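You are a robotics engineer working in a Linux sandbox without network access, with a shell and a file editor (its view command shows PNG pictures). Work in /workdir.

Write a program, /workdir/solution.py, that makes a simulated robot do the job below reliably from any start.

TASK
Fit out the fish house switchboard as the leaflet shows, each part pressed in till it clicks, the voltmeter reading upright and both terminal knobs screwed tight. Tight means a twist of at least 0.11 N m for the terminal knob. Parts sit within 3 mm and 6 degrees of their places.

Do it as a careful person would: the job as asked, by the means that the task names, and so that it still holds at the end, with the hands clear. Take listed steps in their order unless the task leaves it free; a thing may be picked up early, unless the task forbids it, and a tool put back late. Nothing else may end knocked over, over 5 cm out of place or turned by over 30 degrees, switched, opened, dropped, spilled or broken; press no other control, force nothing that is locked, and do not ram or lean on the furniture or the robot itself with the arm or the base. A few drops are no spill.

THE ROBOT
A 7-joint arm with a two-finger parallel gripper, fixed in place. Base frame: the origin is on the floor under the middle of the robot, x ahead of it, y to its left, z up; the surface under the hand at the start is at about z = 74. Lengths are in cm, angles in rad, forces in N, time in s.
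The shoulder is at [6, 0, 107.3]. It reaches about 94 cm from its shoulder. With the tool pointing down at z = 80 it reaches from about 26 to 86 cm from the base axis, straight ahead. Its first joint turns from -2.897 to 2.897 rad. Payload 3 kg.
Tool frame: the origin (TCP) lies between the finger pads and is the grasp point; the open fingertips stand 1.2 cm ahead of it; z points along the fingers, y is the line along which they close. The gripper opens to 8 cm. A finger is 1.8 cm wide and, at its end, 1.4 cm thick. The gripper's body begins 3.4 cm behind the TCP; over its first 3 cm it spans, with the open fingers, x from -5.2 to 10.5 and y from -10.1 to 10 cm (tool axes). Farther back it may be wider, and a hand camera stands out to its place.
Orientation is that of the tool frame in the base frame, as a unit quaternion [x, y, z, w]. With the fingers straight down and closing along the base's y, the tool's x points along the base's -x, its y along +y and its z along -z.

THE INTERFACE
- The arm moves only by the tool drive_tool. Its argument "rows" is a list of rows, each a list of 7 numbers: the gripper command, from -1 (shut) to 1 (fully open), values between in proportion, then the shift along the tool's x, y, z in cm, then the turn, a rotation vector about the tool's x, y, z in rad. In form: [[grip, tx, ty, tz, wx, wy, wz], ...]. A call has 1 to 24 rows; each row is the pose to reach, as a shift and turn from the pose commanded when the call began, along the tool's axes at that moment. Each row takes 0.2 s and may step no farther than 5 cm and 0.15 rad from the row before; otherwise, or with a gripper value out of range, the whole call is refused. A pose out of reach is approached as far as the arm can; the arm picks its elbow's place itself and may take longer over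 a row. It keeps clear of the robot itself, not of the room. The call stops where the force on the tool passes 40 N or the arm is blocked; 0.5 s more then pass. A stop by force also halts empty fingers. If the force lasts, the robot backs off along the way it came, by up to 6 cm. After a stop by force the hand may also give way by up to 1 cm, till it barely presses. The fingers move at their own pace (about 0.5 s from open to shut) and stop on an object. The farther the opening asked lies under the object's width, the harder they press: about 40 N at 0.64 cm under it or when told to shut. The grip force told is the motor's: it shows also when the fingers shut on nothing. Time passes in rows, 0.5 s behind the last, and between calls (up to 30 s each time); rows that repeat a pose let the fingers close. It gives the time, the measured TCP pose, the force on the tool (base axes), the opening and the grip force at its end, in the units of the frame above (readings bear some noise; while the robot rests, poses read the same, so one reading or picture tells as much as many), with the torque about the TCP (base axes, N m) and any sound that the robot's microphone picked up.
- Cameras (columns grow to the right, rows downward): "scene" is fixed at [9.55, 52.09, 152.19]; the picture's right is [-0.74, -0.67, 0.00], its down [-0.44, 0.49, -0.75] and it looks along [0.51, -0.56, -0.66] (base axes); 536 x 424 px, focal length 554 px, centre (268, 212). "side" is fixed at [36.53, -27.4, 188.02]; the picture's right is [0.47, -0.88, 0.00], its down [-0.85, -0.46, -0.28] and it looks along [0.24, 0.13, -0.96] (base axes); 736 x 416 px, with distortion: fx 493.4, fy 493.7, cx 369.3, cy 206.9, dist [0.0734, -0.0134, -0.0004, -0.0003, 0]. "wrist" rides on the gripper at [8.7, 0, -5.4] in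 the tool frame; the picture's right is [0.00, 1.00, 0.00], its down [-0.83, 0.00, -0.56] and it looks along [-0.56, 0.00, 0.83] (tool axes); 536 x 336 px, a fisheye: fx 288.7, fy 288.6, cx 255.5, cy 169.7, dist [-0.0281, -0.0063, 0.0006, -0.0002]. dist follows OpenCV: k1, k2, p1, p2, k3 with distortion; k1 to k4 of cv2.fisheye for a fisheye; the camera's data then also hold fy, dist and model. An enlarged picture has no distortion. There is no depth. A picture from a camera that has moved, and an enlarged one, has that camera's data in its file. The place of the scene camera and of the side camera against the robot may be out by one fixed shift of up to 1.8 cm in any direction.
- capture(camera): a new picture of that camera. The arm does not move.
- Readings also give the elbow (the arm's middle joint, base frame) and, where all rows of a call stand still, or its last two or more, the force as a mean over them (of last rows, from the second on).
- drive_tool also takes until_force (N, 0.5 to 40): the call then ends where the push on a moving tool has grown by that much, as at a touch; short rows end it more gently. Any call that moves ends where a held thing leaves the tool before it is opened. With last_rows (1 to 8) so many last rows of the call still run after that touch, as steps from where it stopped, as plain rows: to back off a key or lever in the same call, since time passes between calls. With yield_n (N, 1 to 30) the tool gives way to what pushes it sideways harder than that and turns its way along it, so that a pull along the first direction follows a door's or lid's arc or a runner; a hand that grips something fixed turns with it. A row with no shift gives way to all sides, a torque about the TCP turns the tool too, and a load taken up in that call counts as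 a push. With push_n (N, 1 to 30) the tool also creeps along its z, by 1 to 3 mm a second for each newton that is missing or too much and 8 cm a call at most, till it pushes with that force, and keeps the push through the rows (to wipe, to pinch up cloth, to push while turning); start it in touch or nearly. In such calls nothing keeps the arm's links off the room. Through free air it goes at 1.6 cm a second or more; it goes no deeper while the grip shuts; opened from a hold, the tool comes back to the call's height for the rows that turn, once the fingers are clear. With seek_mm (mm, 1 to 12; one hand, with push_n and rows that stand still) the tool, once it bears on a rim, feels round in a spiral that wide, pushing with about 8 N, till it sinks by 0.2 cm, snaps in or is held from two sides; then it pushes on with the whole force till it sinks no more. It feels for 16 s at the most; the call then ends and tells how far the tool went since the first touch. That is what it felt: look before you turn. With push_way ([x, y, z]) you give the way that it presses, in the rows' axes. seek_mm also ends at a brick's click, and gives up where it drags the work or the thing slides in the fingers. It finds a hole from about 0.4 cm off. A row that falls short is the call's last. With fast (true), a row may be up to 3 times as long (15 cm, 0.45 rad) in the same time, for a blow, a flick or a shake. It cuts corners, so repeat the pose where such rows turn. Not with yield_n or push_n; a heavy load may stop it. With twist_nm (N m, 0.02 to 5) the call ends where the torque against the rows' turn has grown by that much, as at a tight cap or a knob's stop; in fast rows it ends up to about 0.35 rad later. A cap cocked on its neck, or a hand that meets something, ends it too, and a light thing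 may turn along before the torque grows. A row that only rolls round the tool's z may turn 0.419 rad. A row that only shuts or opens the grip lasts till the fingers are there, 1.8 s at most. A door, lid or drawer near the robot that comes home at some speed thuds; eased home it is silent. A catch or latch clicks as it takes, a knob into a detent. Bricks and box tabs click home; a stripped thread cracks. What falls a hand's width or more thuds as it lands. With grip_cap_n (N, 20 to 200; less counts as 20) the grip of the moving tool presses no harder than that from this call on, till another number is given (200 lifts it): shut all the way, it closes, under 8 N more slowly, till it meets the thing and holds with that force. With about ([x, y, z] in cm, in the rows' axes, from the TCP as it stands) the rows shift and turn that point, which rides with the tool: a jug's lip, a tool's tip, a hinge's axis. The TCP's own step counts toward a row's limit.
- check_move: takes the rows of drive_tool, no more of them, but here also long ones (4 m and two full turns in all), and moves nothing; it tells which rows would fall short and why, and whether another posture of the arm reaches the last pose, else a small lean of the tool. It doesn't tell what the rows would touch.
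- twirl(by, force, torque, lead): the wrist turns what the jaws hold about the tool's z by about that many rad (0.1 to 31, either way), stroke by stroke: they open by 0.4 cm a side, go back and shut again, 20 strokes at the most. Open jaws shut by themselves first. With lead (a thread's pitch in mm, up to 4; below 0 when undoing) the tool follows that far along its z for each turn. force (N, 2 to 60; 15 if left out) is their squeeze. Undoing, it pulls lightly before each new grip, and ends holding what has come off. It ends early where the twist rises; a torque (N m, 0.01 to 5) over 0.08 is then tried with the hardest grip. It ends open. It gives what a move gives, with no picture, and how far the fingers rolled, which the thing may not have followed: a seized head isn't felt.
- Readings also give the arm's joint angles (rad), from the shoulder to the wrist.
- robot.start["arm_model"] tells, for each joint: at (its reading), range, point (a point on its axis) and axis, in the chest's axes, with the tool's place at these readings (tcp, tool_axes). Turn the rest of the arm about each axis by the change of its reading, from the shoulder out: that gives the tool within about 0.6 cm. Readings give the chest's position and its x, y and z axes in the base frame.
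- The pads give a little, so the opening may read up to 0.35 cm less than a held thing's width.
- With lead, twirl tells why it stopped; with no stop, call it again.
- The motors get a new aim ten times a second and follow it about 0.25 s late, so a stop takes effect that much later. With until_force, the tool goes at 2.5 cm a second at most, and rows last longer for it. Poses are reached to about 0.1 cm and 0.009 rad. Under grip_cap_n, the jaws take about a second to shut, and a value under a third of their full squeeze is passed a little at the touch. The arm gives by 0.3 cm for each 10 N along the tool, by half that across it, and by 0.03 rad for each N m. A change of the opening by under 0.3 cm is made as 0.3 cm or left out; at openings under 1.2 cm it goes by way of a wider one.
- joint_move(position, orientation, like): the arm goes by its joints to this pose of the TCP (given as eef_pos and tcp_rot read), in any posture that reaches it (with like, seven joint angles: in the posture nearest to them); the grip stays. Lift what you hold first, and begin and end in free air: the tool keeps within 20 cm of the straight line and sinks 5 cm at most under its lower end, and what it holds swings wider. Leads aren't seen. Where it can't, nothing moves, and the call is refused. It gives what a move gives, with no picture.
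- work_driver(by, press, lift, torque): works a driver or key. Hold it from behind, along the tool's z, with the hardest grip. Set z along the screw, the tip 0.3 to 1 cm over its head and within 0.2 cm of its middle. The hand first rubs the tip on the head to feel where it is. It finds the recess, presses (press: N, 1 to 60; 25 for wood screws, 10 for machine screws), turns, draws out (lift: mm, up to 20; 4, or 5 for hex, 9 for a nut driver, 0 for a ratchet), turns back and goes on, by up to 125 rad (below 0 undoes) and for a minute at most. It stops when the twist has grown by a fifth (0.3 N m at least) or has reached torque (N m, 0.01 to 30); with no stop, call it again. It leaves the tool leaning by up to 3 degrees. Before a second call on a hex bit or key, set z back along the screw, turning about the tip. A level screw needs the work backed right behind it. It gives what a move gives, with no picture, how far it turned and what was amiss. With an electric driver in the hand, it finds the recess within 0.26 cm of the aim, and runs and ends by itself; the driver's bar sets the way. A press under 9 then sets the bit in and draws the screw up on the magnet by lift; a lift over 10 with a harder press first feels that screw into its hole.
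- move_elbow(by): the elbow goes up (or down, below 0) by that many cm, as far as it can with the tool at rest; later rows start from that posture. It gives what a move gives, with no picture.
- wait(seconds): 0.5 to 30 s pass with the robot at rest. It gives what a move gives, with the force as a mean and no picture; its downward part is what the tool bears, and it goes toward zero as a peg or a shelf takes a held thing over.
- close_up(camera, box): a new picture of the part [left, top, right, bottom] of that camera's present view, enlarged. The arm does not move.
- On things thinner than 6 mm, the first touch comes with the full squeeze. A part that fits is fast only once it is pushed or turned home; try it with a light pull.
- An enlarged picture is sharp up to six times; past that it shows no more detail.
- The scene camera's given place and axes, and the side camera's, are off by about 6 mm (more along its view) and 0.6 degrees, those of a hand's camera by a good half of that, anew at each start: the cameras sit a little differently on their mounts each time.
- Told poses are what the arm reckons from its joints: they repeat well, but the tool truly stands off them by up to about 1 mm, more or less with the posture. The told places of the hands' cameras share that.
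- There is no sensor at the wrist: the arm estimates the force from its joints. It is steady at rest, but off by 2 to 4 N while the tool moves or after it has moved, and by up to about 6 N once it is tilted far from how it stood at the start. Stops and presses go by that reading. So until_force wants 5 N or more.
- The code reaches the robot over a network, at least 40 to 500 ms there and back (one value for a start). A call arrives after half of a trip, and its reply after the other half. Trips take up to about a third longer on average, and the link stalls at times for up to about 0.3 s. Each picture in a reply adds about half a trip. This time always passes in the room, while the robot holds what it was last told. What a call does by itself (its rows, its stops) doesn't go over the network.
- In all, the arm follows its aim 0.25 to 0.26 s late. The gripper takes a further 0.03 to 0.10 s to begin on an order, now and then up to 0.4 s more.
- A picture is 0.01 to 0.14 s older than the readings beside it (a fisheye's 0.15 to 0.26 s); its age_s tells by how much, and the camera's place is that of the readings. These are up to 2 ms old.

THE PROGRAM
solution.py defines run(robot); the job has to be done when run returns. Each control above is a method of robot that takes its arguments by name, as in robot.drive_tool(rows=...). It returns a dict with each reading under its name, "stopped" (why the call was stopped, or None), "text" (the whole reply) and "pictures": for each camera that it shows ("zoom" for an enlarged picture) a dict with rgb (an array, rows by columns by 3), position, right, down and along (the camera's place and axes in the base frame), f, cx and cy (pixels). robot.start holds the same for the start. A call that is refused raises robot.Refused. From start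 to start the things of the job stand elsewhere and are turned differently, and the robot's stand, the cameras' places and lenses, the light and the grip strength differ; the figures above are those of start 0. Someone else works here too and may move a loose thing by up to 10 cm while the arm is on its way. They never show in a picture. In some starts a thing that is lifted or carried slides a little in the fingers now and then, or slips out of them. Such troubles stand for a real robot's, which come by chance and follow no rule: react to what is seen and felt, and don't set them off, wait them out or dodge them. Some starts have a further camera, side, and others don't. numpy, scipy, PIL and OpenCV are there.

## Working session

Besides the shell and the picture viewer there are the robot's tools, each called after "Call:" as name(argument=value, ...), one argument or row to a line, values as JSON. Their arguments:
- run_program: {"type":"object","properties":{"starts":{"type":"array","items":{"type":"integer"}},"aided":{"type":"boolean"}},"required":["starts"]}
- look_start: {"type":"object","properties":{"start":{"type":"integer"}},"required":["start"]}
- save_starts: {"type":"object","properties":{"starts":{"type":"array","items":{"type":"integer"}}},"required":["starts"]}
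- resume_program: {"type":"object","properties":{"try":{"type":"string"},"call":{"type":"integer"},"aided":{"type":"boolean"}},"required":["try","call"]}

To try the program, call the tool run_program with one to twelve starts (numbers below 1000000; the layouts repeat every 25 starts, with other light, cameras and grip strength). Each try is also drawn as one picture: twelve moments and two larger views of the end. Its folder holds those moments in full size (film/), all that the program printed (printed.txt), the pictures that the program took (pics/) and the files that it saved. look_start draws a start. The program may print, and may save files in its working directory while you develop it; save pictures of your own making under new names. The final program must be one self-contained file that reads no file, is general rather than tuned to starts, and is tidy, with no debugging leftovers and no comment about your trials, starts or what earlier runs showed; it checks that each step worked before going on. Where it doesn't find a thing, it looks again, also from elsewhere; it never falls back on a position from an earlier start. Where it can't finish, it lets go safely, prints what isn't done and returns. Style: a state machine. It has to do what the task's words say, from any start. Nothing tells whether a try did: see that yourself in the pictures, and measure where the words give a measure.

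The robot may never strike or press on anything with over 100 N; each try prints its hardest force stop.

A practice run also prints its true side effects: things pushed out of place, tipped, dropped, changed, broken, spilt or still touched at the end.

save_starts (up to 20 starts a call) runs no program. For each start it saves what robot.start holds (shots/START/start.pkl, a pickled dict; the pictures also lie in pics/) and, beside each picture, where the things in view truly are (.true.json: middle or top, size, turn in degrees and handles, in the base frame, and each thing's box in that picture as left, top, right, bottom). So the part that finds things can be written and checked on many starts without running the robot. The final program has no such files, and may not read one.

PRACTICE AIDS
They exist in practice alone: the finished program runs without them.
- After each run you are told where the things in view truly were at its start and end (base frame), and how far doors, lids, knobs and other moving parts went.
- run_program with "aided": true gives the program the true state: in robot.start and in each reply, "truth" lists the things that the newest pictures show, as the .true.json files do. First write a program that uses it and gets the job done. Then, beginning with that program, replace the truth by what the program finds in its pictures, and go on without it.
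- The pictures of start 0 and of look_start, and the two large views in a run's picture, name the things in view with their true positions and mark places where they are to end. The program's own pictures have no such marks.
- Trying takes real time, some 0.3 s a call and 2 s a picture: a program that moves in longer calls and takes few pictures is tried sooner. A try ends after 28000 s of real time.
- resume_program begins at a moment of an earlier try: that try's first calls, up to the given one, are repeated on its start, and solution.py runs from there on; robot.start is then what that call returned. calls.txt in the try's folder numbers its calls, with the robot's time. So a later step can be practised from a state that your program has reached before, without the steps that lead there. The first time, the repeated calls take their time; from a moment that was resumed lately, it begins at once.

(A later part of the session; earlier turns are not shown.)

```bash
cd /workdir && cat src/b_models.py
```

```text
# ---------------------------------------------------------------- the things

# The board's frame lies in the middle of its top, x to the right and y up as its print reads.
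BOARD_SIZE, BOARD_HEIGHT = (30.0, 19.0), 4.2
COLUMNS, ROUND_ROW, RELAY_ROW, ROCKER_ROW = (-11.5, -5.8, -0.1), 5.8, 0.0, -6.0
FUSE_BLOCK = (9.3, -3.0)
FUSE_SLOTS = [(FUSE_BLOCK[0] + dx, FUSE_BLOCK[1] + dy) for dy in (2.6, 0, -2.6) for dx in (-1.25, 1.25)]
FUSE_COLOURS = ("red", "yellow", "blue", "red", "yellow", "blue")
STUDS = {"red": (6.8, 6.2), "dark": (11.8, 6.2)}
RIM_HEIGHT, SOCKET_HEIGHT, STUD_FOOT, STUD_TOP = 0.2, 1.4, 0.8, 1.7
FOUR = [(a, b) for a in (-1, 1) for b in (-1, 1)]


def board_solids():
    solids = [box((0, 0), BOARD_SIZE, -BOARD_HEIGHT, 0, "grey")]
    solids += [box((side * 16.1, 0), (2.2, 3.0), -BOARD_HEIGHT, 0.7 - BOARD_HEIGHT, "any") for side in (-1, 1)]
    for at in [(x, ROUND_ROW) for x in COLUMNS] + [(COLUMNS[2], RELAY_ROW)]:
        solids.append(lathe(at, [(2.0, 0), (2.0, RIM_HEIGHT)], "dark"))
    solids += [box((x, ROCKER_ROW), (2.9, 3.9), 0, RIM_HEIGHT, "dark") for x in COLUMNS]
    for x in COLUMNS[:2]:
        solids.append(box((x, RELAY_ROW), (3.4, 3.4), 0, SOCKET_HEIGHT, "slate"))
        solids += [patch((x + 0.8 * a, RELAY_ROW + 0.8 * b), (0.97, 0.38), SOCKET_HEIGHT, "recess") for a, b in FOUR]
    solids += [box(FUSE_BLOCK, (5.0, 7.8), 0, 0.38, "dark"), box(FUSE_BLOCK, (5.0, 7.8), 0.38, SOCKET_HEIGHT, "white")]
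    for (x, y), colour in zip(FUSE_SLOTS, FUSE_COLOURS):
        solids.append(patch((x, y), (1.7, 0.33), SOCKET_HEIGHT, "recess"))
        solids.append(patch((x + np.sign(x - FUSE_BLOCK[0]) * 2.75, y), (1.6, 1.2), 0, colour + " print"))
    for colour, at in STUDS.items():
        solids.append(lathe(at, [(1.09, 0), (1.09, STUD_FOOT - 0.1), (0.99, STUD_FOOT)], colour))
        solids.append(patch(at, 1.2, STUD_FOOT, "brass"))
        solids.append(lathe(at, [(0.3, STUD_FOOT), (0.3, STUD_TOP)], "any", 12))
    return solids


BOARD = board_solids()

# The rack's frame lies in the middle of its top.
RACK_HEIGHT = 1.8
RACK_SLOTS = [(x, y) for y in (-1.8, 1.8) for x in (-4.2, 0, 4.2)]
RACK = ([box((0, 0), (12.8, 7.2), -RACK_HEIGHT, 0, "timber")]
        + [patch(at, (1.64, 0.17), 0, "slit") for at in RACK_SLOTS])

# The leaflet's frame lies in the middle of its foot, on the bench, y pointing away from its reader.
LEAFLET_SIZE, LEAFLET_LEAN = (42.0, 30.0), 28.0
LEAFLET = [box((0, LEAFLET_SIZE[1] / 2), LEAFLET_SIZE, -0.3, 0, "paper").moved(turn(X, 90 - LEAFLET_LEAN))]
LEAFLET_FOOT = ([box((0, 6), (LEAFLET_SIZE[0], 12), -0.3, 0, "paper").moved(turn(X, 90 - LEAFLET_LEAN))]
                + [box((0, -1.5), (LEAFLET_SIZE[0] + 6, 3), -0.1, 0, "bench")]
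                + [box((side * 22.5, 3), (3, 6), -0.1, 0, "bench") for side in (-1, 1)])
EASEL = [box((0, (y + 15) / 2), (LEAFLET_SIZE[0], 15 - y), 0, 1.88 * y, "any") for y in (3, 6, 9, 12)]

# The board is screwed to the middle of its bench. The walls and the shelf keep to these bounds round it.
BENCH_HALF = (68.0, 40.0)
WALLS = [box((0, 60), (400, 40), -80, 100, "any"), box((88, 0), (40, 400), -80, 100, "any"),
         box((0, 51), (400, 40), 31, 100, "any")]


@dataclass(frozen=True, eq=False)
class Grip:
    """A way to hold a part: the line along which the jaws close, the spot and the width there."""
    axis: np.ndarray
    height: float
    width: float


@dataclass(eq=False)
class Kind:
    """A sort of part. Its frame lies in the face that it is seated on, z pointing out of the board."""
    name: str
    family: str
    colour: str
    solids: list
    grips: list
    lying: list
    repeat: float
    points: np.ndarray = field(init=False)
    rests: list = field(init=False)

    def __post_init__(self):
        self.points = np.vstack([solid.points for solid in self.solids if not solid.is_print])
        self.middle = (self.points.min(0) + self.points.max(0)) / 2
        self.radius = np.linalg.norm(self.points - self.middle, axis=1).max()
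        self.depth = -self.points[:, 2].min()
        self.top = self.points[:, 2].max()
        self.hull = [box(self.middle[:2], np.ptp(self.points, axis=0)[:2], -self.depth, self.top, "any")]
        self.is_round = self.family in ("round", "knob")
        self.rests = [self.settled(attitude) for attitude in [np.eye(4)] + self.lying]

    def settled(self, attitude):
        """The pose in which the part, turned like that, rests on z = 0 with its middle over the origin."""
        shift = -apply(attitude, self.middle)
        shift[2] = -apply(attitude, self.points)[:, 2].min()
        return pose(shift) @ attitude


def blade(at, width, length, thickness):
    half, tip = width / 2, 0.12
    outline = [(-half, 0), (-half, tip - length), (tip - half, -length),
               (half - tip, -length), (half, tip - length), (half, 0)]
    return prism(outline, -thickness / 2, thickness / 2, "metal").moved(pose((*at, 0)) @ turn(X, 90))


def all_round(height, width):
    return [Grip(turn(Z, angle)[:3, 0], height, width) for angle in range(0, 180, 15)]


UPSIDE_DOWN = turn(X, 180)


def fuse(colour):
    solids = [box((0, 0), (1.85, 0.46), 0, 1.02, colour, 0.04), box((0, 0), (1.9, 0.5), 1.02, 1.23, colour, 0.04)]
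    solids += [blade((side * 0.465, 0), 0.52, 0.65, 0.065) for side in (-1, 1)]
    return Kind(colour + " fuse", "fuse", colour, solids, [Grip(X, 0.92, 1.88), Grip(Y, 0.55, 0.48)],
                [turn(X, 89), turn(Y, 90), UPSIDE_DOWN], 180)


def relay():
    solids = [box((0, 0), (2.8, 2.8), 0, 2.5, "ivory", 0.12)]
    solids += [blade((0.8 * a, 0.8 * b), 0.63, 1.1, 0.08) for a, b in FOUR]
    solids += [patch((0, side * 1.05), (2.5, 0.2), 2.5, "ink") for side in (-1, 1)]
    return Kind("relay", "relay", "pale", solids, [Grip(X, 1.3, 2.8), Grip(Y, 1.3, 2.8)],
                [turn(Y, 90), turn(X, 90), UPSIDE_DOWN], 180)


def rocker(colour):
    solids = [box((0, 0), (2.02, 3.02), -2.0, 0, "dark", 0.12), box((0, 0), (2.5, 3.5), 0, 0.85, colour, 0.1)]
    for side in (-1, 1):
        wedge = [(0, 0.85), (side * 1.39, 0.85), (side * 1.39, 1.29), (0, 1.0)]
        solids.append(prism(wedge, -0.94, 0.94, colour).moved(turn(Z, 90) @ turn(X, 90)))
    return Kind(colour + " rocker", "rocker", colour, solids, [Grip(X, 0.5, 2.5), Grip(Y, 0.5, 3.5)],
                [turn(Y, 82.8), turn(X, 82.8), UPSIDE_DOWN], 180)


def round_part(name, colour, head_paint, face, repeat):
    solids = [lathe((0, 0), [(1.26, -2.6), (1.42, -2.44), (1.42, 0)], "dark"),
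              lathe((0, 0), [(1.8, 0), (1.8, 0.88), (1.68, 1.0)], head_paint)] + face
    lying = [turn(Y, 81.1)] + ([UPSIDE_DOWN] if name != "lamp" else [])
    return Kind(name, "round", colour, solids, all_round(0.5, 3.6), lying, repeat)


def dial():
    pivot = pose((0, -0.19, 0))
    marks = [patch((0, 0), 3.0, 1.0, "white"),
             prism([(-0.11, -1.18), (0.11, -1.18), (0.21, -0.37), (-0.21, -0.37)], 1.004, 1.008, "ink")]
    marks += [patch((0, 1.22), (0.08, 0.27), 1.004, "ink").moved(pivot @ turn(Z, a)) for a in (-61, -30, 0, 30, 61)]
    return marks + [patch((0, 0.58), (0.09, 1.16), 1.008, "red print").moved(pivot @ turn(Z, 69))]


def knob(colour):
    solids = [lathe((0, 0), [(1.0, 0), (1.0, 1.58), (0.81, 1.79)], colour), patch((0, 0), 1.0, -0.004, "brass")]
    solids[1] = solids[1].moved(pose((0, 0, -0.004)) @ UPSIDE_DOWN)
    name = "red knob" if colour == "red" else "black knob"
    return Kind(name, "knob", colour, solids, all_round(0.85, 2.0), [turn(Y, 90), UPSIDE_DOWN], 0)


FUSES = {colour: fuse(colour) for colour in ("red", "yellow", "blue")}
ROCKERS = {colour: rocker(colour) for colour in ("green", "blue", "red")}
KNOBS = {colour: knob(colour) for colour in STUDS}
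RELAY = relay()
COVER = Kind("fuse cover", "cover", "pale",
             [box((0, 0), (5.66, 8.46), 0, 2.4, "clear", 0.05), patch((0, 0), (2.8, 1.0), 2.4, "white")],
             [Grip(X, 1.35, 5.66)], [turn(Y, 90), turn(X, 90)], 180)
VOLTMETER = round_part("voltmeter", "pale", "chrome", dial(), 360)
CHARGER = round_part("USB charger", "blue", "blue",
                     [patch((0, side * 0.45), (1.27, 0.48), 1.0, "ink") for side in (-1, 1)], 180)
OUTLET = round_part("power outlet", "dark", "dark",
                    [patch((0, 0), 2.39, 1.0, "metal"), patch((0, 0), 2.08, 1.004, "dark"),
                     patch((0, 0), 0.5, 1.008, "brass")], 0)
LAMP = round_part("lamp", "orange", "orange",
                  [lathe((0, 0), [(1.5 * np.cos(a), 1.0 + 1.12 * np.sin(a)) for a in np.radians([0, 20, 40, 60, 78])],
                         "orange", 24)], 0)

# The leaflet's steps in their order: each part with its place on the board.
STEPS = ([(FUSES[colour], pose((*at, SOCKET_HEIGHT))) for at, colour in zip(FUSE_SLOTS, FUSE_COLOURS)]
         + [(COVER, pose((*FUSE_BLOCK, 0.4)))]
         + [(KNOBS[colour], pose((*at, STUD_FOOT))) for colour, at in STUDS.items()]
         + [(kind, pose((x, ROUND_ROW, RIM_HEIGHT))) for kind, x in zip((VOLTMETER, CHARGER, OUTLET), COLUMNS)]
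         + [(LAMP, pose((COLUMNS[2], RELAY_ROW, RIM_HEIGHT)))]
         + [(RELAY, pose((x, RELAY_ROW, SOCKET_HEIGHT))) for x in COLUMNS[:2]]
         + [(kind, pose((x, ROCKER_ROW, RIM_HEIGHT))) for kind, x in zip(ROCKERS.values(), COLUMNS)])
KINDS = list(dict.fromkeys(kind for kind, _ in STEPS))

# The hand, in the tool's frame.
FULL_OPENING, TIP, PAD_HALF = 8.0, 1.2, 0.9
CAMERA_MOUNT = pose((8.66, 0, -5.32)) @ turn(Y, -34.16) @ turn(Z, 90)
HAND_BODY = [box((0, 0), (4.0, 20.2), -6.5, -3.4, "any"), box((0, 0), (6.2, 20.4), -12.0, -6.5, "any"),
             box((-4.0, 0), (2.5, 3.6), -9.8, -5.6, "any"), box((0, 0), (9.0, 9.0), -26.0, -12.0, "any"),
             box((0, 0), (3.1, 3.1), -2.6, 0.05, "any").moved(CAMERA_MOUNT),
             box((0, 0), (8.0, 1.8), -0.8, 0.8, "any").moved(pose((5.8, 0, -9.0)) @ turn(Y, -30))]


def fingers(opening, grown=0.0):
    solids = []
    for side in (-1, 1):
        for inner, outer, half, back, front in ((0, 1.45, PAD_HALF, -0.9, TIP), (0.7, 2.7, 1.05, -3.4, -0.9)):
            solids.append(box((0, side * (opening + inner + outer) / 2), np.add((2 * half, outer - inner), 2 * grown),
                              back - grown, front + grown, "any"))
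    return solids
```

```bash
cd /workdir && cat src/c_vision.py
```

```text
# ---------------------------------------------------------------- colours

WOOD = np.array([170.0, 128.0, 84.0])

# Clusters of colour, once the bench is balanced to WOOD: the middle and the spread of
# log(red / green), log(green / blue) and log(green).
CLUSTERS = [
    ("wood", (0.27, 0.39, 4.85), (0.05, 0.06, 0.35)),
    ("wood", (0.33, 0.42, 4.30), (0.07, 0.09, 0.40)),
    ("red", (1.25, 0.05, 3.80), (0.35, 0.12, 0.50)),
    ("orange", (0.68, 1.10, 4.60), (0.14, 0.35, 0.45)),
    ("yellow", (0.20, 1.05, 5.00), (0.08, 0.28, 0.40)),
    ("green", (-0.70, 0.60, 4.50), (0.30, 0.25, 0.60)),
    ("blue", (-0.50, -0.55, 4.50), (0.22, 0.20, 0.55)),
    ("dark", (0.07, 0.04, 3.60), (0.10, 0.10, 0.45)),
    ("pale", (0.05, 0.03, 5.00), (0.07, 0.08, 0.42)),
]
TONES = list(dict.fromkeys(name for name, _, _ in CLUSTERS))

# How well each tone speaks for a paint, from -1 (also for all that are left out) to 1.
SHOWS = {
    "red": {"red": 1, "dark": -0.3, "orange": -0.3},
    "orange": {"orange": 1, "red": 0, "wood": -0.6},
    "yellow": {"yellow": 1, "wood": -0.6},
    "green": {"green": 1, "dark": -0.2},
    "blue": {"blue": 1, "dark": -0.3},
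    "dark": {"dark": 1, "pale": -0.2, "wood": -0.7},
    "ink": {"dark": 1, "pale": -0.5, "wood": -0.2},
    "slit": {"dark": 1, "wood": 0},
    "recess": {"dark": 1, "pale": 0, "blue": 0},
    "grey": {"pale": 1, "dark": 0.2},
    "white": {"pale": 1, "dark": -0.5, "wood": -0.6},
    "clear": {"pale": 1, "dark": 0, "wood": -0.6},
    "ivory": {"pale": 1, "wood": -0.15},
    "slate": {"blue": 1, "pale": 0, "dark": 0},
    "metal": {"pale": 1, "dark": 0.2, "wood": -0.1},
    "chrome": {"pale": 0.3, "dark": 0.2, "wood": 0, "orange": 0},
    "brass": {"yellow": 1, "orange": 1, "wood": 0.3, "pale": 0},
    "timber": {"wood": 0},
    "bench": {tone: 0 for tone in TONES} | {"wood": 1, "pale": -1},
    "paper": {tone: 0.3 for tone in TONES} | {"pale": 1, "wood": -1},
    "any": {tone: 0 for tone in TONES},
}
SHOWS |= {colour + " print": {colour: 1, "pale": 0, "dark": 0, "wood": 0} for colour in ("red", "yellow", "blue")}
EVIDENCE = {paint: np.array([tones.get(tone, -1) for tone in TONES], np.float32) for paint, tones in SHOWS.items()}


def tones_of(rgb):
    """Each tone's share of every pixel."""
    logs = np.log(rgb + 8.0, dtype=np.float32)
    traits = np.stack([logs[..., 0] - logs[..., 1], logs[..., 1] - logs[..., 2], logs[..., 1]], -1)
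    shares = np.zeros((*rgb.shape[:-1], len(TONES)), np.float32)
    for tone, middle, spread in CLUSTERS:
        off = (((traits - np.float32(middle)) / np.float32(spread)) ** 2).sum(-1)
        shares[..., TONES.index(tone)] += (1 + off / 12) ** -7.5 / np.prod(spread)
    return shares / (shares.sum(-1, keepdims=True) + 1e-30)


def bench_balance(rgb):
    """The gains that bring the bench in this picture to WOOD."""
    pixels = rgb.reshape(-1, 3)[::7].astype(float) + 1
    warm = pixels[(pixels[:, 0] > 1.35 * pixels[:, 2]) & (pixels[:, 1] > 50)]
    return WOOD / np.median(warm if len(warm) > 100 else pixels, 0)


# ---------------------------------------------------------------- pictures

@dataclass
class Lens:
    """What is learnt about the wrist camera: how it truly sits on its mount, and its colour gains."""
    seating: np.ndarray = field(default_factory=lambda: np.eye(4))
    gains: np.ndarray = field(default_factory=lambda: np.ones(3))


class View:
    """An enlarged wrist picture with its camera."""

    def __init__(self, picture, lens, opening):
        self.raw, self.lens, self.opening = picture["rgb"], lens, opening
        self.f, self.centre = picture["f"], np.array([picture["cx"], picture["cy"]]) - 0.5
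        axes = Rotation.from_matrix(np.c_[picture["right"], picture["down"], picture["along"]]).as_matrix()
        self.told = pose(picture["position"], axes)
        self.tool = self.told @ inverse(CAMERA_MOUNT)
        self.shape = self.raw.shape[:2]

    @property
    def camera(self):
        return self.told @ self.lens.seating

    @property
    def eye(self):
        return self.camera[:3, 3]

    def colours(self, blur=0.7):
        return cv2.GaussianBlur(self.raw.astype(np.float32) * np.float32(self.lens.gains), (0, 0), blur)

    def pixels_of(self, seen):
        """Pixels of points that are given in the camera's frame."""
        return seen[..., :2] / np.maximum(seen[..., 2:], 0.5) * self.f + self.centre

    def project(self, points):
        return self.pixels_of(apply(inverse(self.camera), points))

    def on_level(self, pixels, height):
        rays = np.c_[(np.atleast_2d(pixels) - self.centre) / self.f, np.ones(len(np.atleast_2d(pixels)))]
        rays = rays @ self.camera[:3, :3].T
        return self.eye + rays * ((height - self.eye[2]) / np.minimum(rays[:, 2], -1e-3))[:, None]

    def hand(self, grown=0.1):
        return moved(fingers(self.opening, grown), self.tool)

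    def shadow_of(self, solids):
        """The pixels that the solids cover."""
        mask = np.zeros(self.shape, np.uint8)
        for solid in solids:
            if not solid.is_print:
                fill(mask, self.project(solid.points), 1)
        return mask > 0

    def open_pixels(self, hidden_by=()):
        """The pixels that show neither the hand nor the given solids."""
        mask = ~self.shadow_of(self.hand(0.4) + list(hidden_by))
        mask[max(0, int(self.centre[1] + 0.68 * self.f)):] = False
        return mask

    def flatten(self, middle, half, step, hidden_by=()):
        """The colours as they lie on the level plane round a point (rows along y), and where they show."""
        offsets = (np.arange(2 * int(half / step) + 1) - int(half / step)) * step
        points = middle + np.stack([*np.meshgrid(offsets, offsets), np.zeros((len(offsets),) * 2)], -1)
        where = self.project(points).astype(np.float32)
        blur = max(0.5, 0.35 * step * self.f / np.linalg.norm(middle - self.eye))
        rgb = cv2.remap(self.colours(blur), where, None, cv2.INTER_LINEAR)
        return rgb, cv2.remap(self.open_pixels(hidden_by).astype(np.uint8), where, None, cv2.INTER_NEAREST)

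    def flat_tones(self, middle, half, step, hidden_by=()):
        rgb, shown = self.flatten(middle, half, step, hidden_by)
        return tones_of(rgb) * shown[..., None]


def fill(canvas, pixels, value):
    corners = cv2.convexHull(np.round(np.clip(pixels, -2e4, 2e4) * 8).astype(np.int32))
    cv2.fillConvexPoly(canvas, corners, value, shift=3)


def back_to_front(solids, eye):
    """The order in which to paint solids that are stacked along their frame's z."""
    order = sorted(range(len(solids)), key=lambda i: -abs(solids[i].middle[2] - eye[2]))
    return [i for i in order if not solids[i].is_print or solids[i].normals[-1] @ eye > solids[i].offsets[-1]]


# ---------------------------------------------------------------- rough search

@dataclass
class Match:
    score: float
    share: float
    pose: np.ndarray


def search(view, solids, attitudes, middle, reach, step, tones=None, hidden_by=()):
    """Slides each attitude of a shape over the level plane round a point.

    An attitude is the shape's pose with that point's x and y taken as zero. Returns the best match
    of each, scored by the area that speaks for it and by that area's share of the whole.
    """
    corners = np.vstack([solid.points for solid in solids])
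    starts = np.cumsum([0] + [len(solid.points) for solid in solids])
    under = pose((middle[0], middle[1], 0))
    flat = []
    for attitude in attitudes:
        rays = apply(under @ attitude, corners) - view.eye
        flat.append((view.eye + rays * ((middle[2] - view.eye[2]) / rays[:, 2:]) - middle)[:, :2] / step)
    size, slide = int(np.abs(flat).max()) + 1, int(reach / step)
    if tones is None:
        tones = view.flat_tones(middle, (size + slide + 0.5) * step, step, hidden_by)
    crop = max(0, len(tones) // 2 - size - slide)
    tones = tones[crop:len(tones) - crop, crop:len(tones) - crop]
    paints = list(dict.fromkeys(solid.paint for solid in solids))
    evidence = [np.ascontiguousarray(tones @ EVIDENCE[paint]) for paint in paints]
    matches = []
    for attitude, pixels in zip(attitudes, flat):
        stencil = np.zeros((2 * size + 1,) * 2, np.uint8)
        for i in back_to_front(solids, apply(inverse(under @ attitude), view.eye)):
            fill(stencil, pixels[starts[i]:starts[i + 1]] + size, paints.index(solids[i].paint) + 1)
        scores, whole = 0, 1e-6
        for k, paint in enumerate(paints):
            mask = (stencil == k + 1).astype(np.float32)
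            scores = scores + cv2.matchTemplate(evidence[k], mask, cv2.TM_CCORR)
            whole += mask.sum() * EVIDENCE[paint].max()
        _, best, _, where = cv2.minMaxLoc(scores)
        shift = (np.array(where) - len(scores) // 2) * step
        matches.append(Match(best * step ** 2, best / whole, pose((*shift, 0)) @ under @ attitude))
    return matches


def best_of(matches):
    return max(matches, key=lambda match: match.score)


# ---------------------------------------------------------------- fine fit to edges

def outline(solids, eye, spacing, blockers=()):
    """Points on the edges that show from the eye, with outward normals and the paint inside them."""
    points, normals, owners = [], [], []
    for k, solid in enumerate(solids):
        facing = solid.normals @ eye > solid.offsets
        edges = solid.edges
        edges = edges[:len(edges) * facing[-1]] if solid.is_print else edges[facing[edges[:, 2]] != facing[edges[:, 3]]]
        first, run = solid.points[edges[:, 0]], solid.points[edges[:, 1]] - solid.points[edges[:, 0]]
        lengths = np.linalg.norm(run, axis=1)
        if lengths.sum() < spacing:
            continue
        marks = np.arange(spacing / 2, lengths.sum(), spacing)
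        edge = np.searchsorted(np.cumsum(lengths), marks)
        left = np.cumsum(lengths)[edge] - marks
        keep = np.minimum(left, lengths[edge] - left) >= solid.fillet
        edge, left = edge[keep], left[keep]
        out = unit(np.cross(run[edge], first[edge] - eye))
        out *= np.sign(((first[edge] - solid.middle) * out).sum(1))[:, None]
        corner = sum(np.abs((out * solid.normals[edges[edge, side]]).sum(1)) for side in (2, 3)) - 1
        points.append(first[edge] + run[edge] * (1 - left / lengths[edge])[:, None])
        normals.append(np.c_[out, solid.fillet * corner])
        owners.append(np.full(len(edge), k))
    if not points:
        return np.zeros((0, 3)), np.zeros((0, 3)), np.zeros(0, str)
    points, normals, owners = np.vstack(points), np.vstack(normals), np.concatenate(owners)
    normals, rounding = normals[:, :3], normals[:, 3:]
    everything = list(solids) + list(blockers)
    paints = np.array([solid.paint for solid in solids] + ["any"] * len(blockers) + ["nothing"])
    inside, _ = cast(everything, eye, unit(points - 0.015 * normals - eye))
    outside, behind = cast(everything, eye, unit(points + 0.04 * normals - eye))
    covered = (paints[outside] == "any") & (behind < np.linalg.norm(points - eye, axis=1) + 0.5)
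    keep = (inside == owners) & (paints[outside] != paints[owners]) & (paints[owners] != "any") & ~covered
    return (points - normals * rounding)[keep], normals[keep], paints[owners[keep]]


def find_edges(colours, pixels, normals, paints, reach):
    """For each point, how far along its normal the likeliest edge lies, and how clear it is (0 to 1)."""
    steps = np.arange(-reach - 3, reach + 3.5)
    line = pixels[:, None] + steps[None, :, None] * normals[:, None]
    aside = normals[:, None, ::-1] * (-1.5, 1.5)
    profile = sum(cv2.remap(colours, (line + k * aside).astype(np.float32), None, cv2.INTER_LINEAR,
                            borderMode=cv2.BORDER_REPLICATE) for k in (-1, 0, 1)) / 3
    root = np.sqrt(profile + 20)
    slope = np.linalg.norm(root[:, 2:] - root[:, :-2], axis=2) / root[:, 1:-1].mean(2)
    fits = (tones_of(profile) * np.array([EVIDENCE[paint] for paint in paints])[:, None]).sum(2)
    drop = np.clip(fits[:, :-6] - fits[:, 6:], -0.2, 1)
    before, here, after = slope[:, 1:-3], slope[:, 2:-2], slope[:, 3:-1]
    steps = steps[3:-3]
    merit = np.minimum(here, 0.5) * (0.3 + drop) * np.exp(-0.5 * (steps / reach) ** 2)
    merit *= (here >= before) & (here >= after)
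    rows, k = np.arange(len(pixels)), merit.argmax(1)
    a, b, c = before[rows, k], here[rows, k], after[rows, k]
    offsets = steps[k] + np.clip(0.5 * (a - c) / np.minimum(a - 2 * b + c, -1e-6), -0.5, 0.5)
    return offsets, np.clip((b - 0.015) / 0.06, 0, 1) * (merit[rows, k] > 0)


@dataclass
class Fit:
    values: np.ndarray
    support: float
    length: float
    doubt: np.ndarray


def align(solids, views, place, spread, reach, spacing=0.1, blockers=lambda view: ()):
    """Lays a shape's edges on those of the pictures.

    place(values, view) gives the shape's pose in a view's camera; the values start at zero and are
    expected to stay within their spread. The fit tells what share of the outline found an edge, how
    long that outline is and how uncertain each value remains.
    """
    spread = np.asarray(spread, float)
    values = np.zeros(len(spread))
    pictures = [view.colours() for view in views]
    in_front = [moved(view.hand() + list(blockers(view)), inverse(view.camera)) for view in views]
    support, length, doubt = 0.0, 0.0, spread
    for stage in np.geomspace(reach, 0.04, 3 + int(np.log2(reach / 0.04))):
        slopes, misses, weights, grains = [], [], [], []
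        for view, colours, front in zip(views, pictures, in_front):
            seen = place(values, view)
            points, normals, paints = outline(solids, inverse(seen)[:3, 3], spacing, moved(front, inverse(seen)))
            ahead = apply(seen, points)
            pixels = view.pixels_of(ahead)
            shown = ((pixels > 3) & (pixels < np.array(view.shape[::-1]) - 4)).all(1) & (ahead[:, 2] > 2)
            shown &= ahead[:, 1] < 0.7 * ahead[:, 2]
            if shown.sum() < 3:
                continue
            points, normals, paints, pixels = points[shown], normals[shown], paints[shown], pixels[shown]
            normals = unit(view.pixels_of(apply(seen, points + 0.01 * normals)) - pixels)
            grain = np.median(ahead[shown, 2]) / view.f
            offsets, clearness = find_edges(colours, pixels, normals, paints, max(2, round(stage / grain)))
            shifts = [view.pixels_of(apply(place(values + 1e-5 * one, view), points)) - pixels
                      for one in np.eye(len(values))]
            slopes.append((np.array(shifts) * normals).sum(2).T * grain / 1e-5)
            misses.append(offsets * grain)
            weights.append(clearness)
            grains.append(np.full(len(offsets), max(0.6 * grain, 0.012)))
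        if not slopes:
            return Fit(values, 0.0, 0.0, spread)
        slopes, misses, weights, grains = (np.concatenate(part) for part in (slopes, misses, weights, grains))
        change = np.zeros(len(values))
        for _ in range(6):
            trust = weights * spacing / (2 * grains) ** 2
            trust = trust / (1 + ((misses - slopes @ change) / np.maximum(grains, stage / 3)) ** 2)
            normal = slopes.T @ (slopes * trust[:, None]) + np.diag(spread ** -2)
            change = np.linalg.solve(normal, slopes.T @ (trust * misses) - values / spread ** 2)
        values = values + change
        support = np.mean(weights * (np.abs(misses - slopes @ change) < 2.5 * grains))
        length, doubt = len(misses) * spacing, np.sqrt(np.diag(np.linalg.inv(normal)))
    return Fit(values, support, length, doubt)


def about(guess, middle, values):
    """The guess, shifted and turned about a point of it along the base's axes."""
    pivot = pose(apply(guess, middle))
    return pivot @ nudge(values) @ inverse(pivot) @ guess


def refine(solids, views, guess, spread, reach, middle=(0, 0, 0), **options):
    """The pose near the guess that fits the pictures best, and the fit."""
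    fit = align(solids, views, lambda values, view: inverse(view.camera) @ about(guess, middle, values),
                spread, reach, **options)
    return about(guess, middle, fit.values), fit


def on_a_level(shift, degrees, height=0.03):
    """The spread of a pose that is free only to slide and turn on what it rests on."""
    return [shift, shift, height, 0.002, 0.002, np.radians(degrees)]
```

```bash
cd /workdir && cat src/d_arm.py src/e_hand.py src/f_room.py
```

```text
# ---------------------------------------------------------------- the arm's kinematics

TOOL_DOWN = np.diag([-1.0, 1.0, -1.0])


def swing_and_twist(axes):
    """Splits tool axes into a lean from straight down (rotation vectors) and a heading (rad)."""
    axes = np.asarray(axes).reshape(-1, 3, 3)
    along = axes[:, :, 2]
    swing = unit(np.cross(-Z, along)) * np.arccos(np.clip(-along[:, 2], -1, 1))[:, None]
    level = Rotation.from_rotvec(-swing).as_matrix() @ axes
    return swing, np.arctan2(-level[:, 1, 0], -level[:, 0, 0])


def tool_axes(swing, twist):
    return (Rotation.from_rotvec(swing) * Rotation.from_rotvec(np.outer(twist, Z))).as_matrix() @ TOOL_DOWN


def leaning(place, facing, tilt):
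    """A tool pose whose camera lies on the side of that heading, and whose fingers are swung that way by the tilt."""
    return pose(place) @ turn(Z, facing + 180) @ pose(axes=TOOL_DOWN) @ turn(Y, tilt)


class Kinematics:
    """Forward and inverse kinematics for many poses at once."""

    def __init__(self, start):
        model = start["arm_model"]
        chest = pose(start["chest position"], np.transpose(start["chest axes"]))
        self.at = np.array(model["at"])
        self.low, self.high = np.transpose(model["range"])
        self.points = apply(chest, model["point"])
        self.axes = unit(np.array(model["axis"]) @ chest[:3, :3].T)
        self.tool = chest @ pose(model["tcp"], np.transpose(model["tool_axes"]))
        self.shoulder = self.points[0]
        self.skew = np.array([np.cross(np.eye(3), axis) for axis in self.axes])

    def forward(self, joints):
        """Tool poses, and each joint's point and axis."""
        count = len(joints)
        turned, shift = np.tile(np.eye(3), (count, 1, 1)), np.zeros((count, 3))
        points, axes = np.zeros((2, count, 7, 3))
        for j, skew in enumerate(self.skew):
            points[:, j], axes[:, j] = turned @ self.points[j] + shift, turned @ self.axes[j]
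            angle = (joints[:, j] - self.at[j])[:, None, None]
            turned = turned @ (np.eye(3) + np.sin(angle) * skew + (1 - np.cos(angle)) * (skew @ skew))
            shift = points[:, j] - turned @ self.points[j]
        return poses_from(shift, turned) @ self.tool, points, axes

    def bearing(self, places):
        offset = np.asarray(places).reshape(-1, 3) - self.shoulder
        return np.arctan2(offset[:, 1], offset[:, 0])

    def roll_for(self, targets):
        """The last joint's angle that goes with each pose's heading, within that joint's range."""
        middle = (self.low[6] + self.high[6]) / 2
        roll = self.bearing(targets[:, :3, 3]) - swing_and_twist(targets[:, :3, :3])[1]
        return (roll - middle + np.pi) % (2 * np.pi) - np.pi + middle

    def solve(self, targets, rolls=None, spare=0.1):
        """Elbow-up joint angles for the poses, and whether each one is reached."""
        targets = np.asarray(targets).reshape(-1, 4, 4)
        joints = np.tile([0, 0.4, 0, 1.6, 0, 1.1, 0], (len(targets), 1))
        joints[:, 0] = self.bearing(targets[:, :3, 3])
        joints[:, 6] = self.roll_for(targets) if rolls is None else rolls
        low, high = self.low + spare, self.high - spare
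        low[3] = 0.5
        joints = np.clip(joints, low, high)
        for step in range(45):
            tools, points, axes = self.forward(joints)
            miss = np.c_[(targets[:, :3, 3] - tools[:, :3, 3]) / 30,
                         Rotation.from_matrix(targets[:, :3, :3] @ tools[:, :3, :3].transpose(0, 2, 1)).as_rotvec()]
            jacobian = np.concatenate([np.cross(axes, tools[:, None, :3, 3] - points) / 30, axes], 2)
            free = np.where((joints <= low) | (joints >= high), 0.05, 1.0)[:, :, None]
            ease = np.zeros_like(joints)
            ease[:, 2] = -0.3 * joints[:, 2] * (step < 25)
            wanted = miss - (ease[:, :, None] * jacobian).sum(1)
            normal = jacobian.transpose(0, 2, 1) @ (free * jacobian) + (2e-2 if step < 15 else 1e-3) * np.eye(6)
            change = ((free * jacobian) @ np.linalg.solve(normal, wanted[:, :, None]))[:, :, 0] + ease
            joints = np.clip(joints + change * np.minimum(1, 0.3 / np.abs(change).max(1, initial=1e-9))[:, None],
                             low, high)
        reached = (np.linalg.norm(miss[:, :3], axis=1) < 0.12 / 30) & (np.linalg.norm(miss[:, 3:], axis=1) < 0.01)
        return joints, reached

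    def links(self, joints):
        """Boxes that cover the forearm and the wrist: their poses and half sizes."""
        _, points, axes = self.forward(joints)
        elbow, wrist, across = points[:, 3], points[:, 5], axes[:, 5]
        level = unit(np.cross(across, Z + 1e-3 * X))
        forearm = unit(elbow - wrist)
        beside = unit(np.cross(forearm, across))
        poses = [poses_from(wrist, np.stack([across, level, np.cross(across, level)], 2)),
                 poses_from((elbow + wrist) / 2, np.stack([np.cross(beside, forearm), beside, forearm], 2))]
        return np.stack(poses, 1), np.array([(12.0, 5.2, 5.4), (9.0, 6.5, 17.0)])


# ---------------------------------------------------------------- the hand

ROW_SHIFT, ROW_TURN, ROWS_A_CALL = 4.5, 0.13, 24
WRIST_PICTURE, WRIST_CENTRE, WRIST_F = (536, 336), np.array([255.5, 169.7]), 288.7


def straight(start, end, step=ROW_SHIFT):
    """Evenly spaced poses from just after the start up to the end."""
    shift = end[:3, 3] - start[:3, 3]
    spin = Rotation.from_matrix(end[:3, :3] @ start[:3, :3].T).as_rotvec()
    count = max(1, int(np.ceil(max(np.linalg.norm(shift) / step, np.linalg.norm(spin) / ROW_TURN))))
    shares = np.arange(1, count + 1)[:, None] / count
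    return list(poses_from(start[:3, 3] + shares * shift, Rotation.from_rotvec(shares * spin).as_matrix() @ start[:3, :3]))


class Hand:
    """The robot's controls in terms of poses, with its newest readings."""

    def __init__(self, robot):
        self.robot, self.arm, self.lens = robot, Kinematics(robot.start), Lens()
        self.command = 1.0
        self.note(robot.start)
        self.aim = self.pose

    def note(self, reply):
        self.reply = reply
        self.pose = pose(reply["eef_pos"], Rotation.from_quat(reply["tcp_rot"]).as_matrix())
        self.joints, self.force = np.array(reply["joint angles"]), np.array(reply["ft_force"])
        self.opening = reply["gripper_width"]
        return reply["stopped"]

    def drive(self, path, **options):
        """Goes through the poses, a row for each, and tells why it was stopped, if it was."""
        path = list(path)
        while path:
            sixes = [as_six(inverse(self.aim) @ target) for target in path[:ROWS_A_CALL]]
            steps = np.linalg.norm(np.diff(sixes, axis=0)[:, 3:], axis=1)
            count = 1 + np.argmax(np.r_[steps > 0.148, True])
            rows = [[self.command, *six.tolist()] for six in sixes[:count]]
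            if self.note(self.robot.drive_tool(rows=rows, **options)):
                self.aim = self.pose
                return self.reply["stopped"]
            self.aim, path = path[count - 1], path[count:]
        return None

    def move(self, target, step=ROW_SHIFT, **options):
        return self.drive(straight(self.aim, target, step), **options)

    def set_jaws(self, opening, **options):
        self.command = float(np.clip(2 * opening / FULL_OPENING - 1, -1, 1))
        self.drive([self.aim], **options)

    def feel_down(self, lowest, step, push=3.0):
        """Sinks in short steps, down to a height at the most, and tells whether something bears the hand."""
        free = self.force[2]
        while self.aim[2, 3] > lowest + 0.01:
            stopped = self.move(raised(self.aim, -min(step, self.aim[2, 3] - lowest)))
            if stopped or (self.force[2] - free > push and self.pose[2, 3] - self.aim[2, 3] > 0.08):
                return True
        return False

    def swing_to(self, target, joints):
        """Goes by the joints, in a posture like the given one."""
        self.note(self.robot.joint_move(position=target[:3, 3].tolist(), like=joints.tolist(),
                                        orientation=Rotation.from_matrix(target[:3, :3]).as_quat().tolist()))
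        self.aim = self.pose if self.reply["stopped"] else target

    def look(self, point=None, half=None):
        """An enlarged wrist picture: of all that lies ahead, or of so many cm round a point."""
        frame = [55, 0, 456, 320]
        if point is not None:
            ahead = apply(inverse(self.pose @ CAMERA_MOUNT @ self.lens.seating), point)
            middle = WRIST_CENTRE + WRIST_F * unit(ahead[:2]) * np.radians(angle_between(ahead, Z))
            size = np.clip(WRIST_F * np.arctan(half / np.linalg.norm(ahead)), 25, 160)
            middle = np.clip(middle, size, np.subtract(WRIST_PICTURE, size))
            frame = [int(edge) for edge in (*(middle - size), *(middle + size))]
        return View(self.robot.close_up(camera="wrist", box=frame)["pictures"]["zoom"], self.lens, self.opening)


# ---------------------------------------------------------------- the room

@dataclass(eq=False)
class Part:
    kind: Kind
    pose: np.ndarray

    @property
    def middle(self):
        return apply(self.pose, self.kind.middle)

    @property
    def slant(self):
        return angle_between(self.pose[:3, 2], Z)

    @property
    def hull(self):
        return moved(self.kind.hull, self.pose)


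@dataclass
class Room:
    """What is known of the bench and of all that is on it."""
    board: np.ndarray
    leaflet: np.ndarray = None
    rack: np.ndarray = None
    loose: list = field(default_factory=list)
    fitted: list = field(default_factory=list)

    @property
    def bench(self):
        return self.board[2, 3] - BOARD_HEIGHT

    def on_bench(self, x, y, height=0.0):
        return apply(self.board, (x, y, height - BOARD_HEIGHT))

    def fixtures(self):
        """All that stays where it is. Till the leaflet is found, it is taken to stand right behind the board."""
        leaflet = self.board @ pose((0, 12, -BOARD_HEIGHT)) if self.leaflet is None else self.leaflet
        solids = moved(BOARD, self.board) + moved(LEAFLET + EASEL, leaflet)
        solids += [] if self.rack is None else moved(RACK, self.rack)
        return solids + [solid for part in self.fitted for solid in part.hull]

    def obstacles(self, without=(), also=()):
        loose = [solid for part in self.loose if part not in without for solid in part.hull]
        return Blocks(self.fixtures() + moved(WALLS, self.board) + loose + list(also))


# ---------------------------------------------------------------- ways through the room

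BODY_BLOCKS, FINGER_BLOCKS = Blocks(HAND_BODY, 0.1), Blocks(fingers(0))
ROLL_SPARE, NEAREST, OVER_PARTS = 0.3, 27.0, 5.2


class Pilot:
    """Finds poses and paths in which the arm keeps clear of the room."""

    def __init__(self, hand, room):
        self.hand, self.arm, self.room = hand, hand.arm, room

    def hand_gaps(self, tools, openings, world):
        boxes = np.tile(FINGER_BLOCKS.poses, (len(tools), 1, 1, 1))
        boxes[:, :, 1, 3] += np.sign(boxes[:, :, 1, 3]) * np.reshape(openings, (-1, 1)) / 2
        return np.min([world.gaps(tools[:, None] @ boxes, FINGER_BLOCKS.halves), world.gaps_to(BODY_BLOCKS, tools),
                       BODY_BLOCKS.lowest(tools) - self.room.bench], 0)

    def arm_fits(self, tools, world, rolls=None):
        """Whether the arm reaches each pose, with its links clear of the room."""
        joints, reached = self.arm.solve(tools, rolls)
        if rolls is None:
            reached &= (joints[:, 6] > self.arm.low[6] + ROLL_SPARE) & (joints[:, 6] < self.arm.high[6] - ROLL_SPARE)
        links, halves = self.arm.links(joints)
        return reached & (world.gaps(links, halves) > 0.8) & (links[:, 0, 2, 3] - halves[0, 2] > self.room.bench + 1)

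    def present_roll(self):
        roll = self.arm.roll_for(self.hand.aim[None])[0]
        return roll + 2 * np.pi * np.round((self.hand.joints[6] - roll) / (2 * np.pi))

    def crossing(self, start, goal, bulge):
        """Poses from the start to the goal, bowed to one side, and the last joint's angle in each."""
        ends = np.array([start, goal])
        chord = goal[:3, 3] - start[:3, 3]
        bearings, rolls = self.arm.bearing(ends[:, :3, 3]), [self.present_roll(), self.arm.roll_for(goal[None])[0]]
        leans = Rotation.from_rotvec(np.outer(-bearings, Z)).apply(swing_and_twist(ends[:, :3, :3])[0])
        for count in (*range(1, 12), *range(12, 200, 3)):
            shares = np.linspace(0, 1, count + 1)[:, None]
            places = start[:3, 3] + shares * chord + bulge * np.sin(np.pi * shares) * unit(np.cross(Z, chord))
            bearing, roll = self.arm.bearing(places), np.linspace(*rolls, count + 1)
            swing = Rotation.from_rotvec(np.outer(bearing, Z)).apply(leans[0] + shares * (leans[1] - leans[0]))
            axes = tool_axes(swing, bearing - roll)
            turns = Rotation.from_matrix(axes[1:] @ axes[:-1].transpose(0, 2, 1)).magnitude()
            if turns.max() <= ROW_TURN and np.linalg.norm(np.diff(places, axis=0), axis=1).max() <= ROW_SHIFT:
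                break
        return poses_from(places, axes)[1:], roll[1:]

    def route(self, goal, world, load=None, shunned=None):
        """A short clear path to the goal: up, across and down. The load also keeps out of the shunned blocks."""
        start, opening = self.hand.aim, self.hand.opening
        distance = np.linalg.norm((goal - start)[:2, 3])
        ways = [(lift, bulge) for lift in (0, 2, 4, 7, 11, 16, 23) for bulge in (0, 6, -6, 12, -12, 20, -20, 30, -30)
                if abs(bulge) < distance + 1e-3]
        for margin in (1.2, 0.3):
            for lift, bulge in sorted(ways, key=lambda way: way[0] + 0.3 * abs(way[1])):
                top = min(start[2, 3], goal[2, 3]) + lift
                up, over = (raised(end, max(0, top - end[2, 3])) for end in (start, goal))
                across, rolls = self.crossing(up, over, bulge)
                gaps = np.minimum(self.hand_gaps(across, opening, world), FINGER_BLOCKS.lowest(across) - self.room.bench)
                if load is not None:
                    gaps = np.min([gaps, world.gaps_to(load, across), load.lowest(across) - self.room.bench], 0)
                if load is not None and shunned is not None and margin > 1:
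                    gaps = np.minimum(gaps, shunned.gaps_to(load, across) + margin)
                if gaps.min() >= margin and self.arm_fits(across, world, rolls).all():
                    return ((straight(start, up) if top > start[2, 3] else []) + list(across)
                            + (straight(over, goal) if top > goal[2, 3] else []))
        return None

    def efforts(self, tools, start=None):
        """How much of a journey it is to each pose, roughly in seconds."""
        roll = self.present_roll() if start is None else self.arm.roll_for(start[None])[0]
        start = self.hand.aim if start is None else start
        return (np.abs(self.arm.roll_for(tools) - roll) * 1.5 + np.arccos(np.clip(tools[:, :3, 2] @ start[:3, 2], -1, 1))
                + np.linalg.norm(tools[:, :3, 3] - start[:3, 3], axis=1) / 22)

    def viewpoints(self, target, distance, facing=None):
        """Poses from which the camera looks down on a point, the handiest first."""
        tools, costs = [], []
        for side, tilt in itertools.product(range(0, 360, 30), (0, 24, 45)):
            tool = leaning((0, 0, 0), side + heading(target - self.arm.shoulder), tilt)
            camera = tool @ CAMERA_MOUNT @ turn(X, 10)
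            eye = target - distance * camera[:3, 2]
            blocked = cast(self.room.fixtures(), eye, camera[None, :3, 2])[1][0] < distance - 2
            tools.append(pose(eye - camera[:3, 3]) @ tool)
            costs.append(abs(tilt - 24) / 15 + 20 * blocked + (0 if facing is None else abs(wrapped(side - facing)) / 3))
        tools, world = np.array(tools), self.room.obstacles()
        good = (self.hand_gaps(tools, FULL_OPENING, world) > 2) & self.arm_fits(tools, world)
        order = np.argsort(costs + self.efforts(tools))
        return list(tools[order[good[order]]])
```

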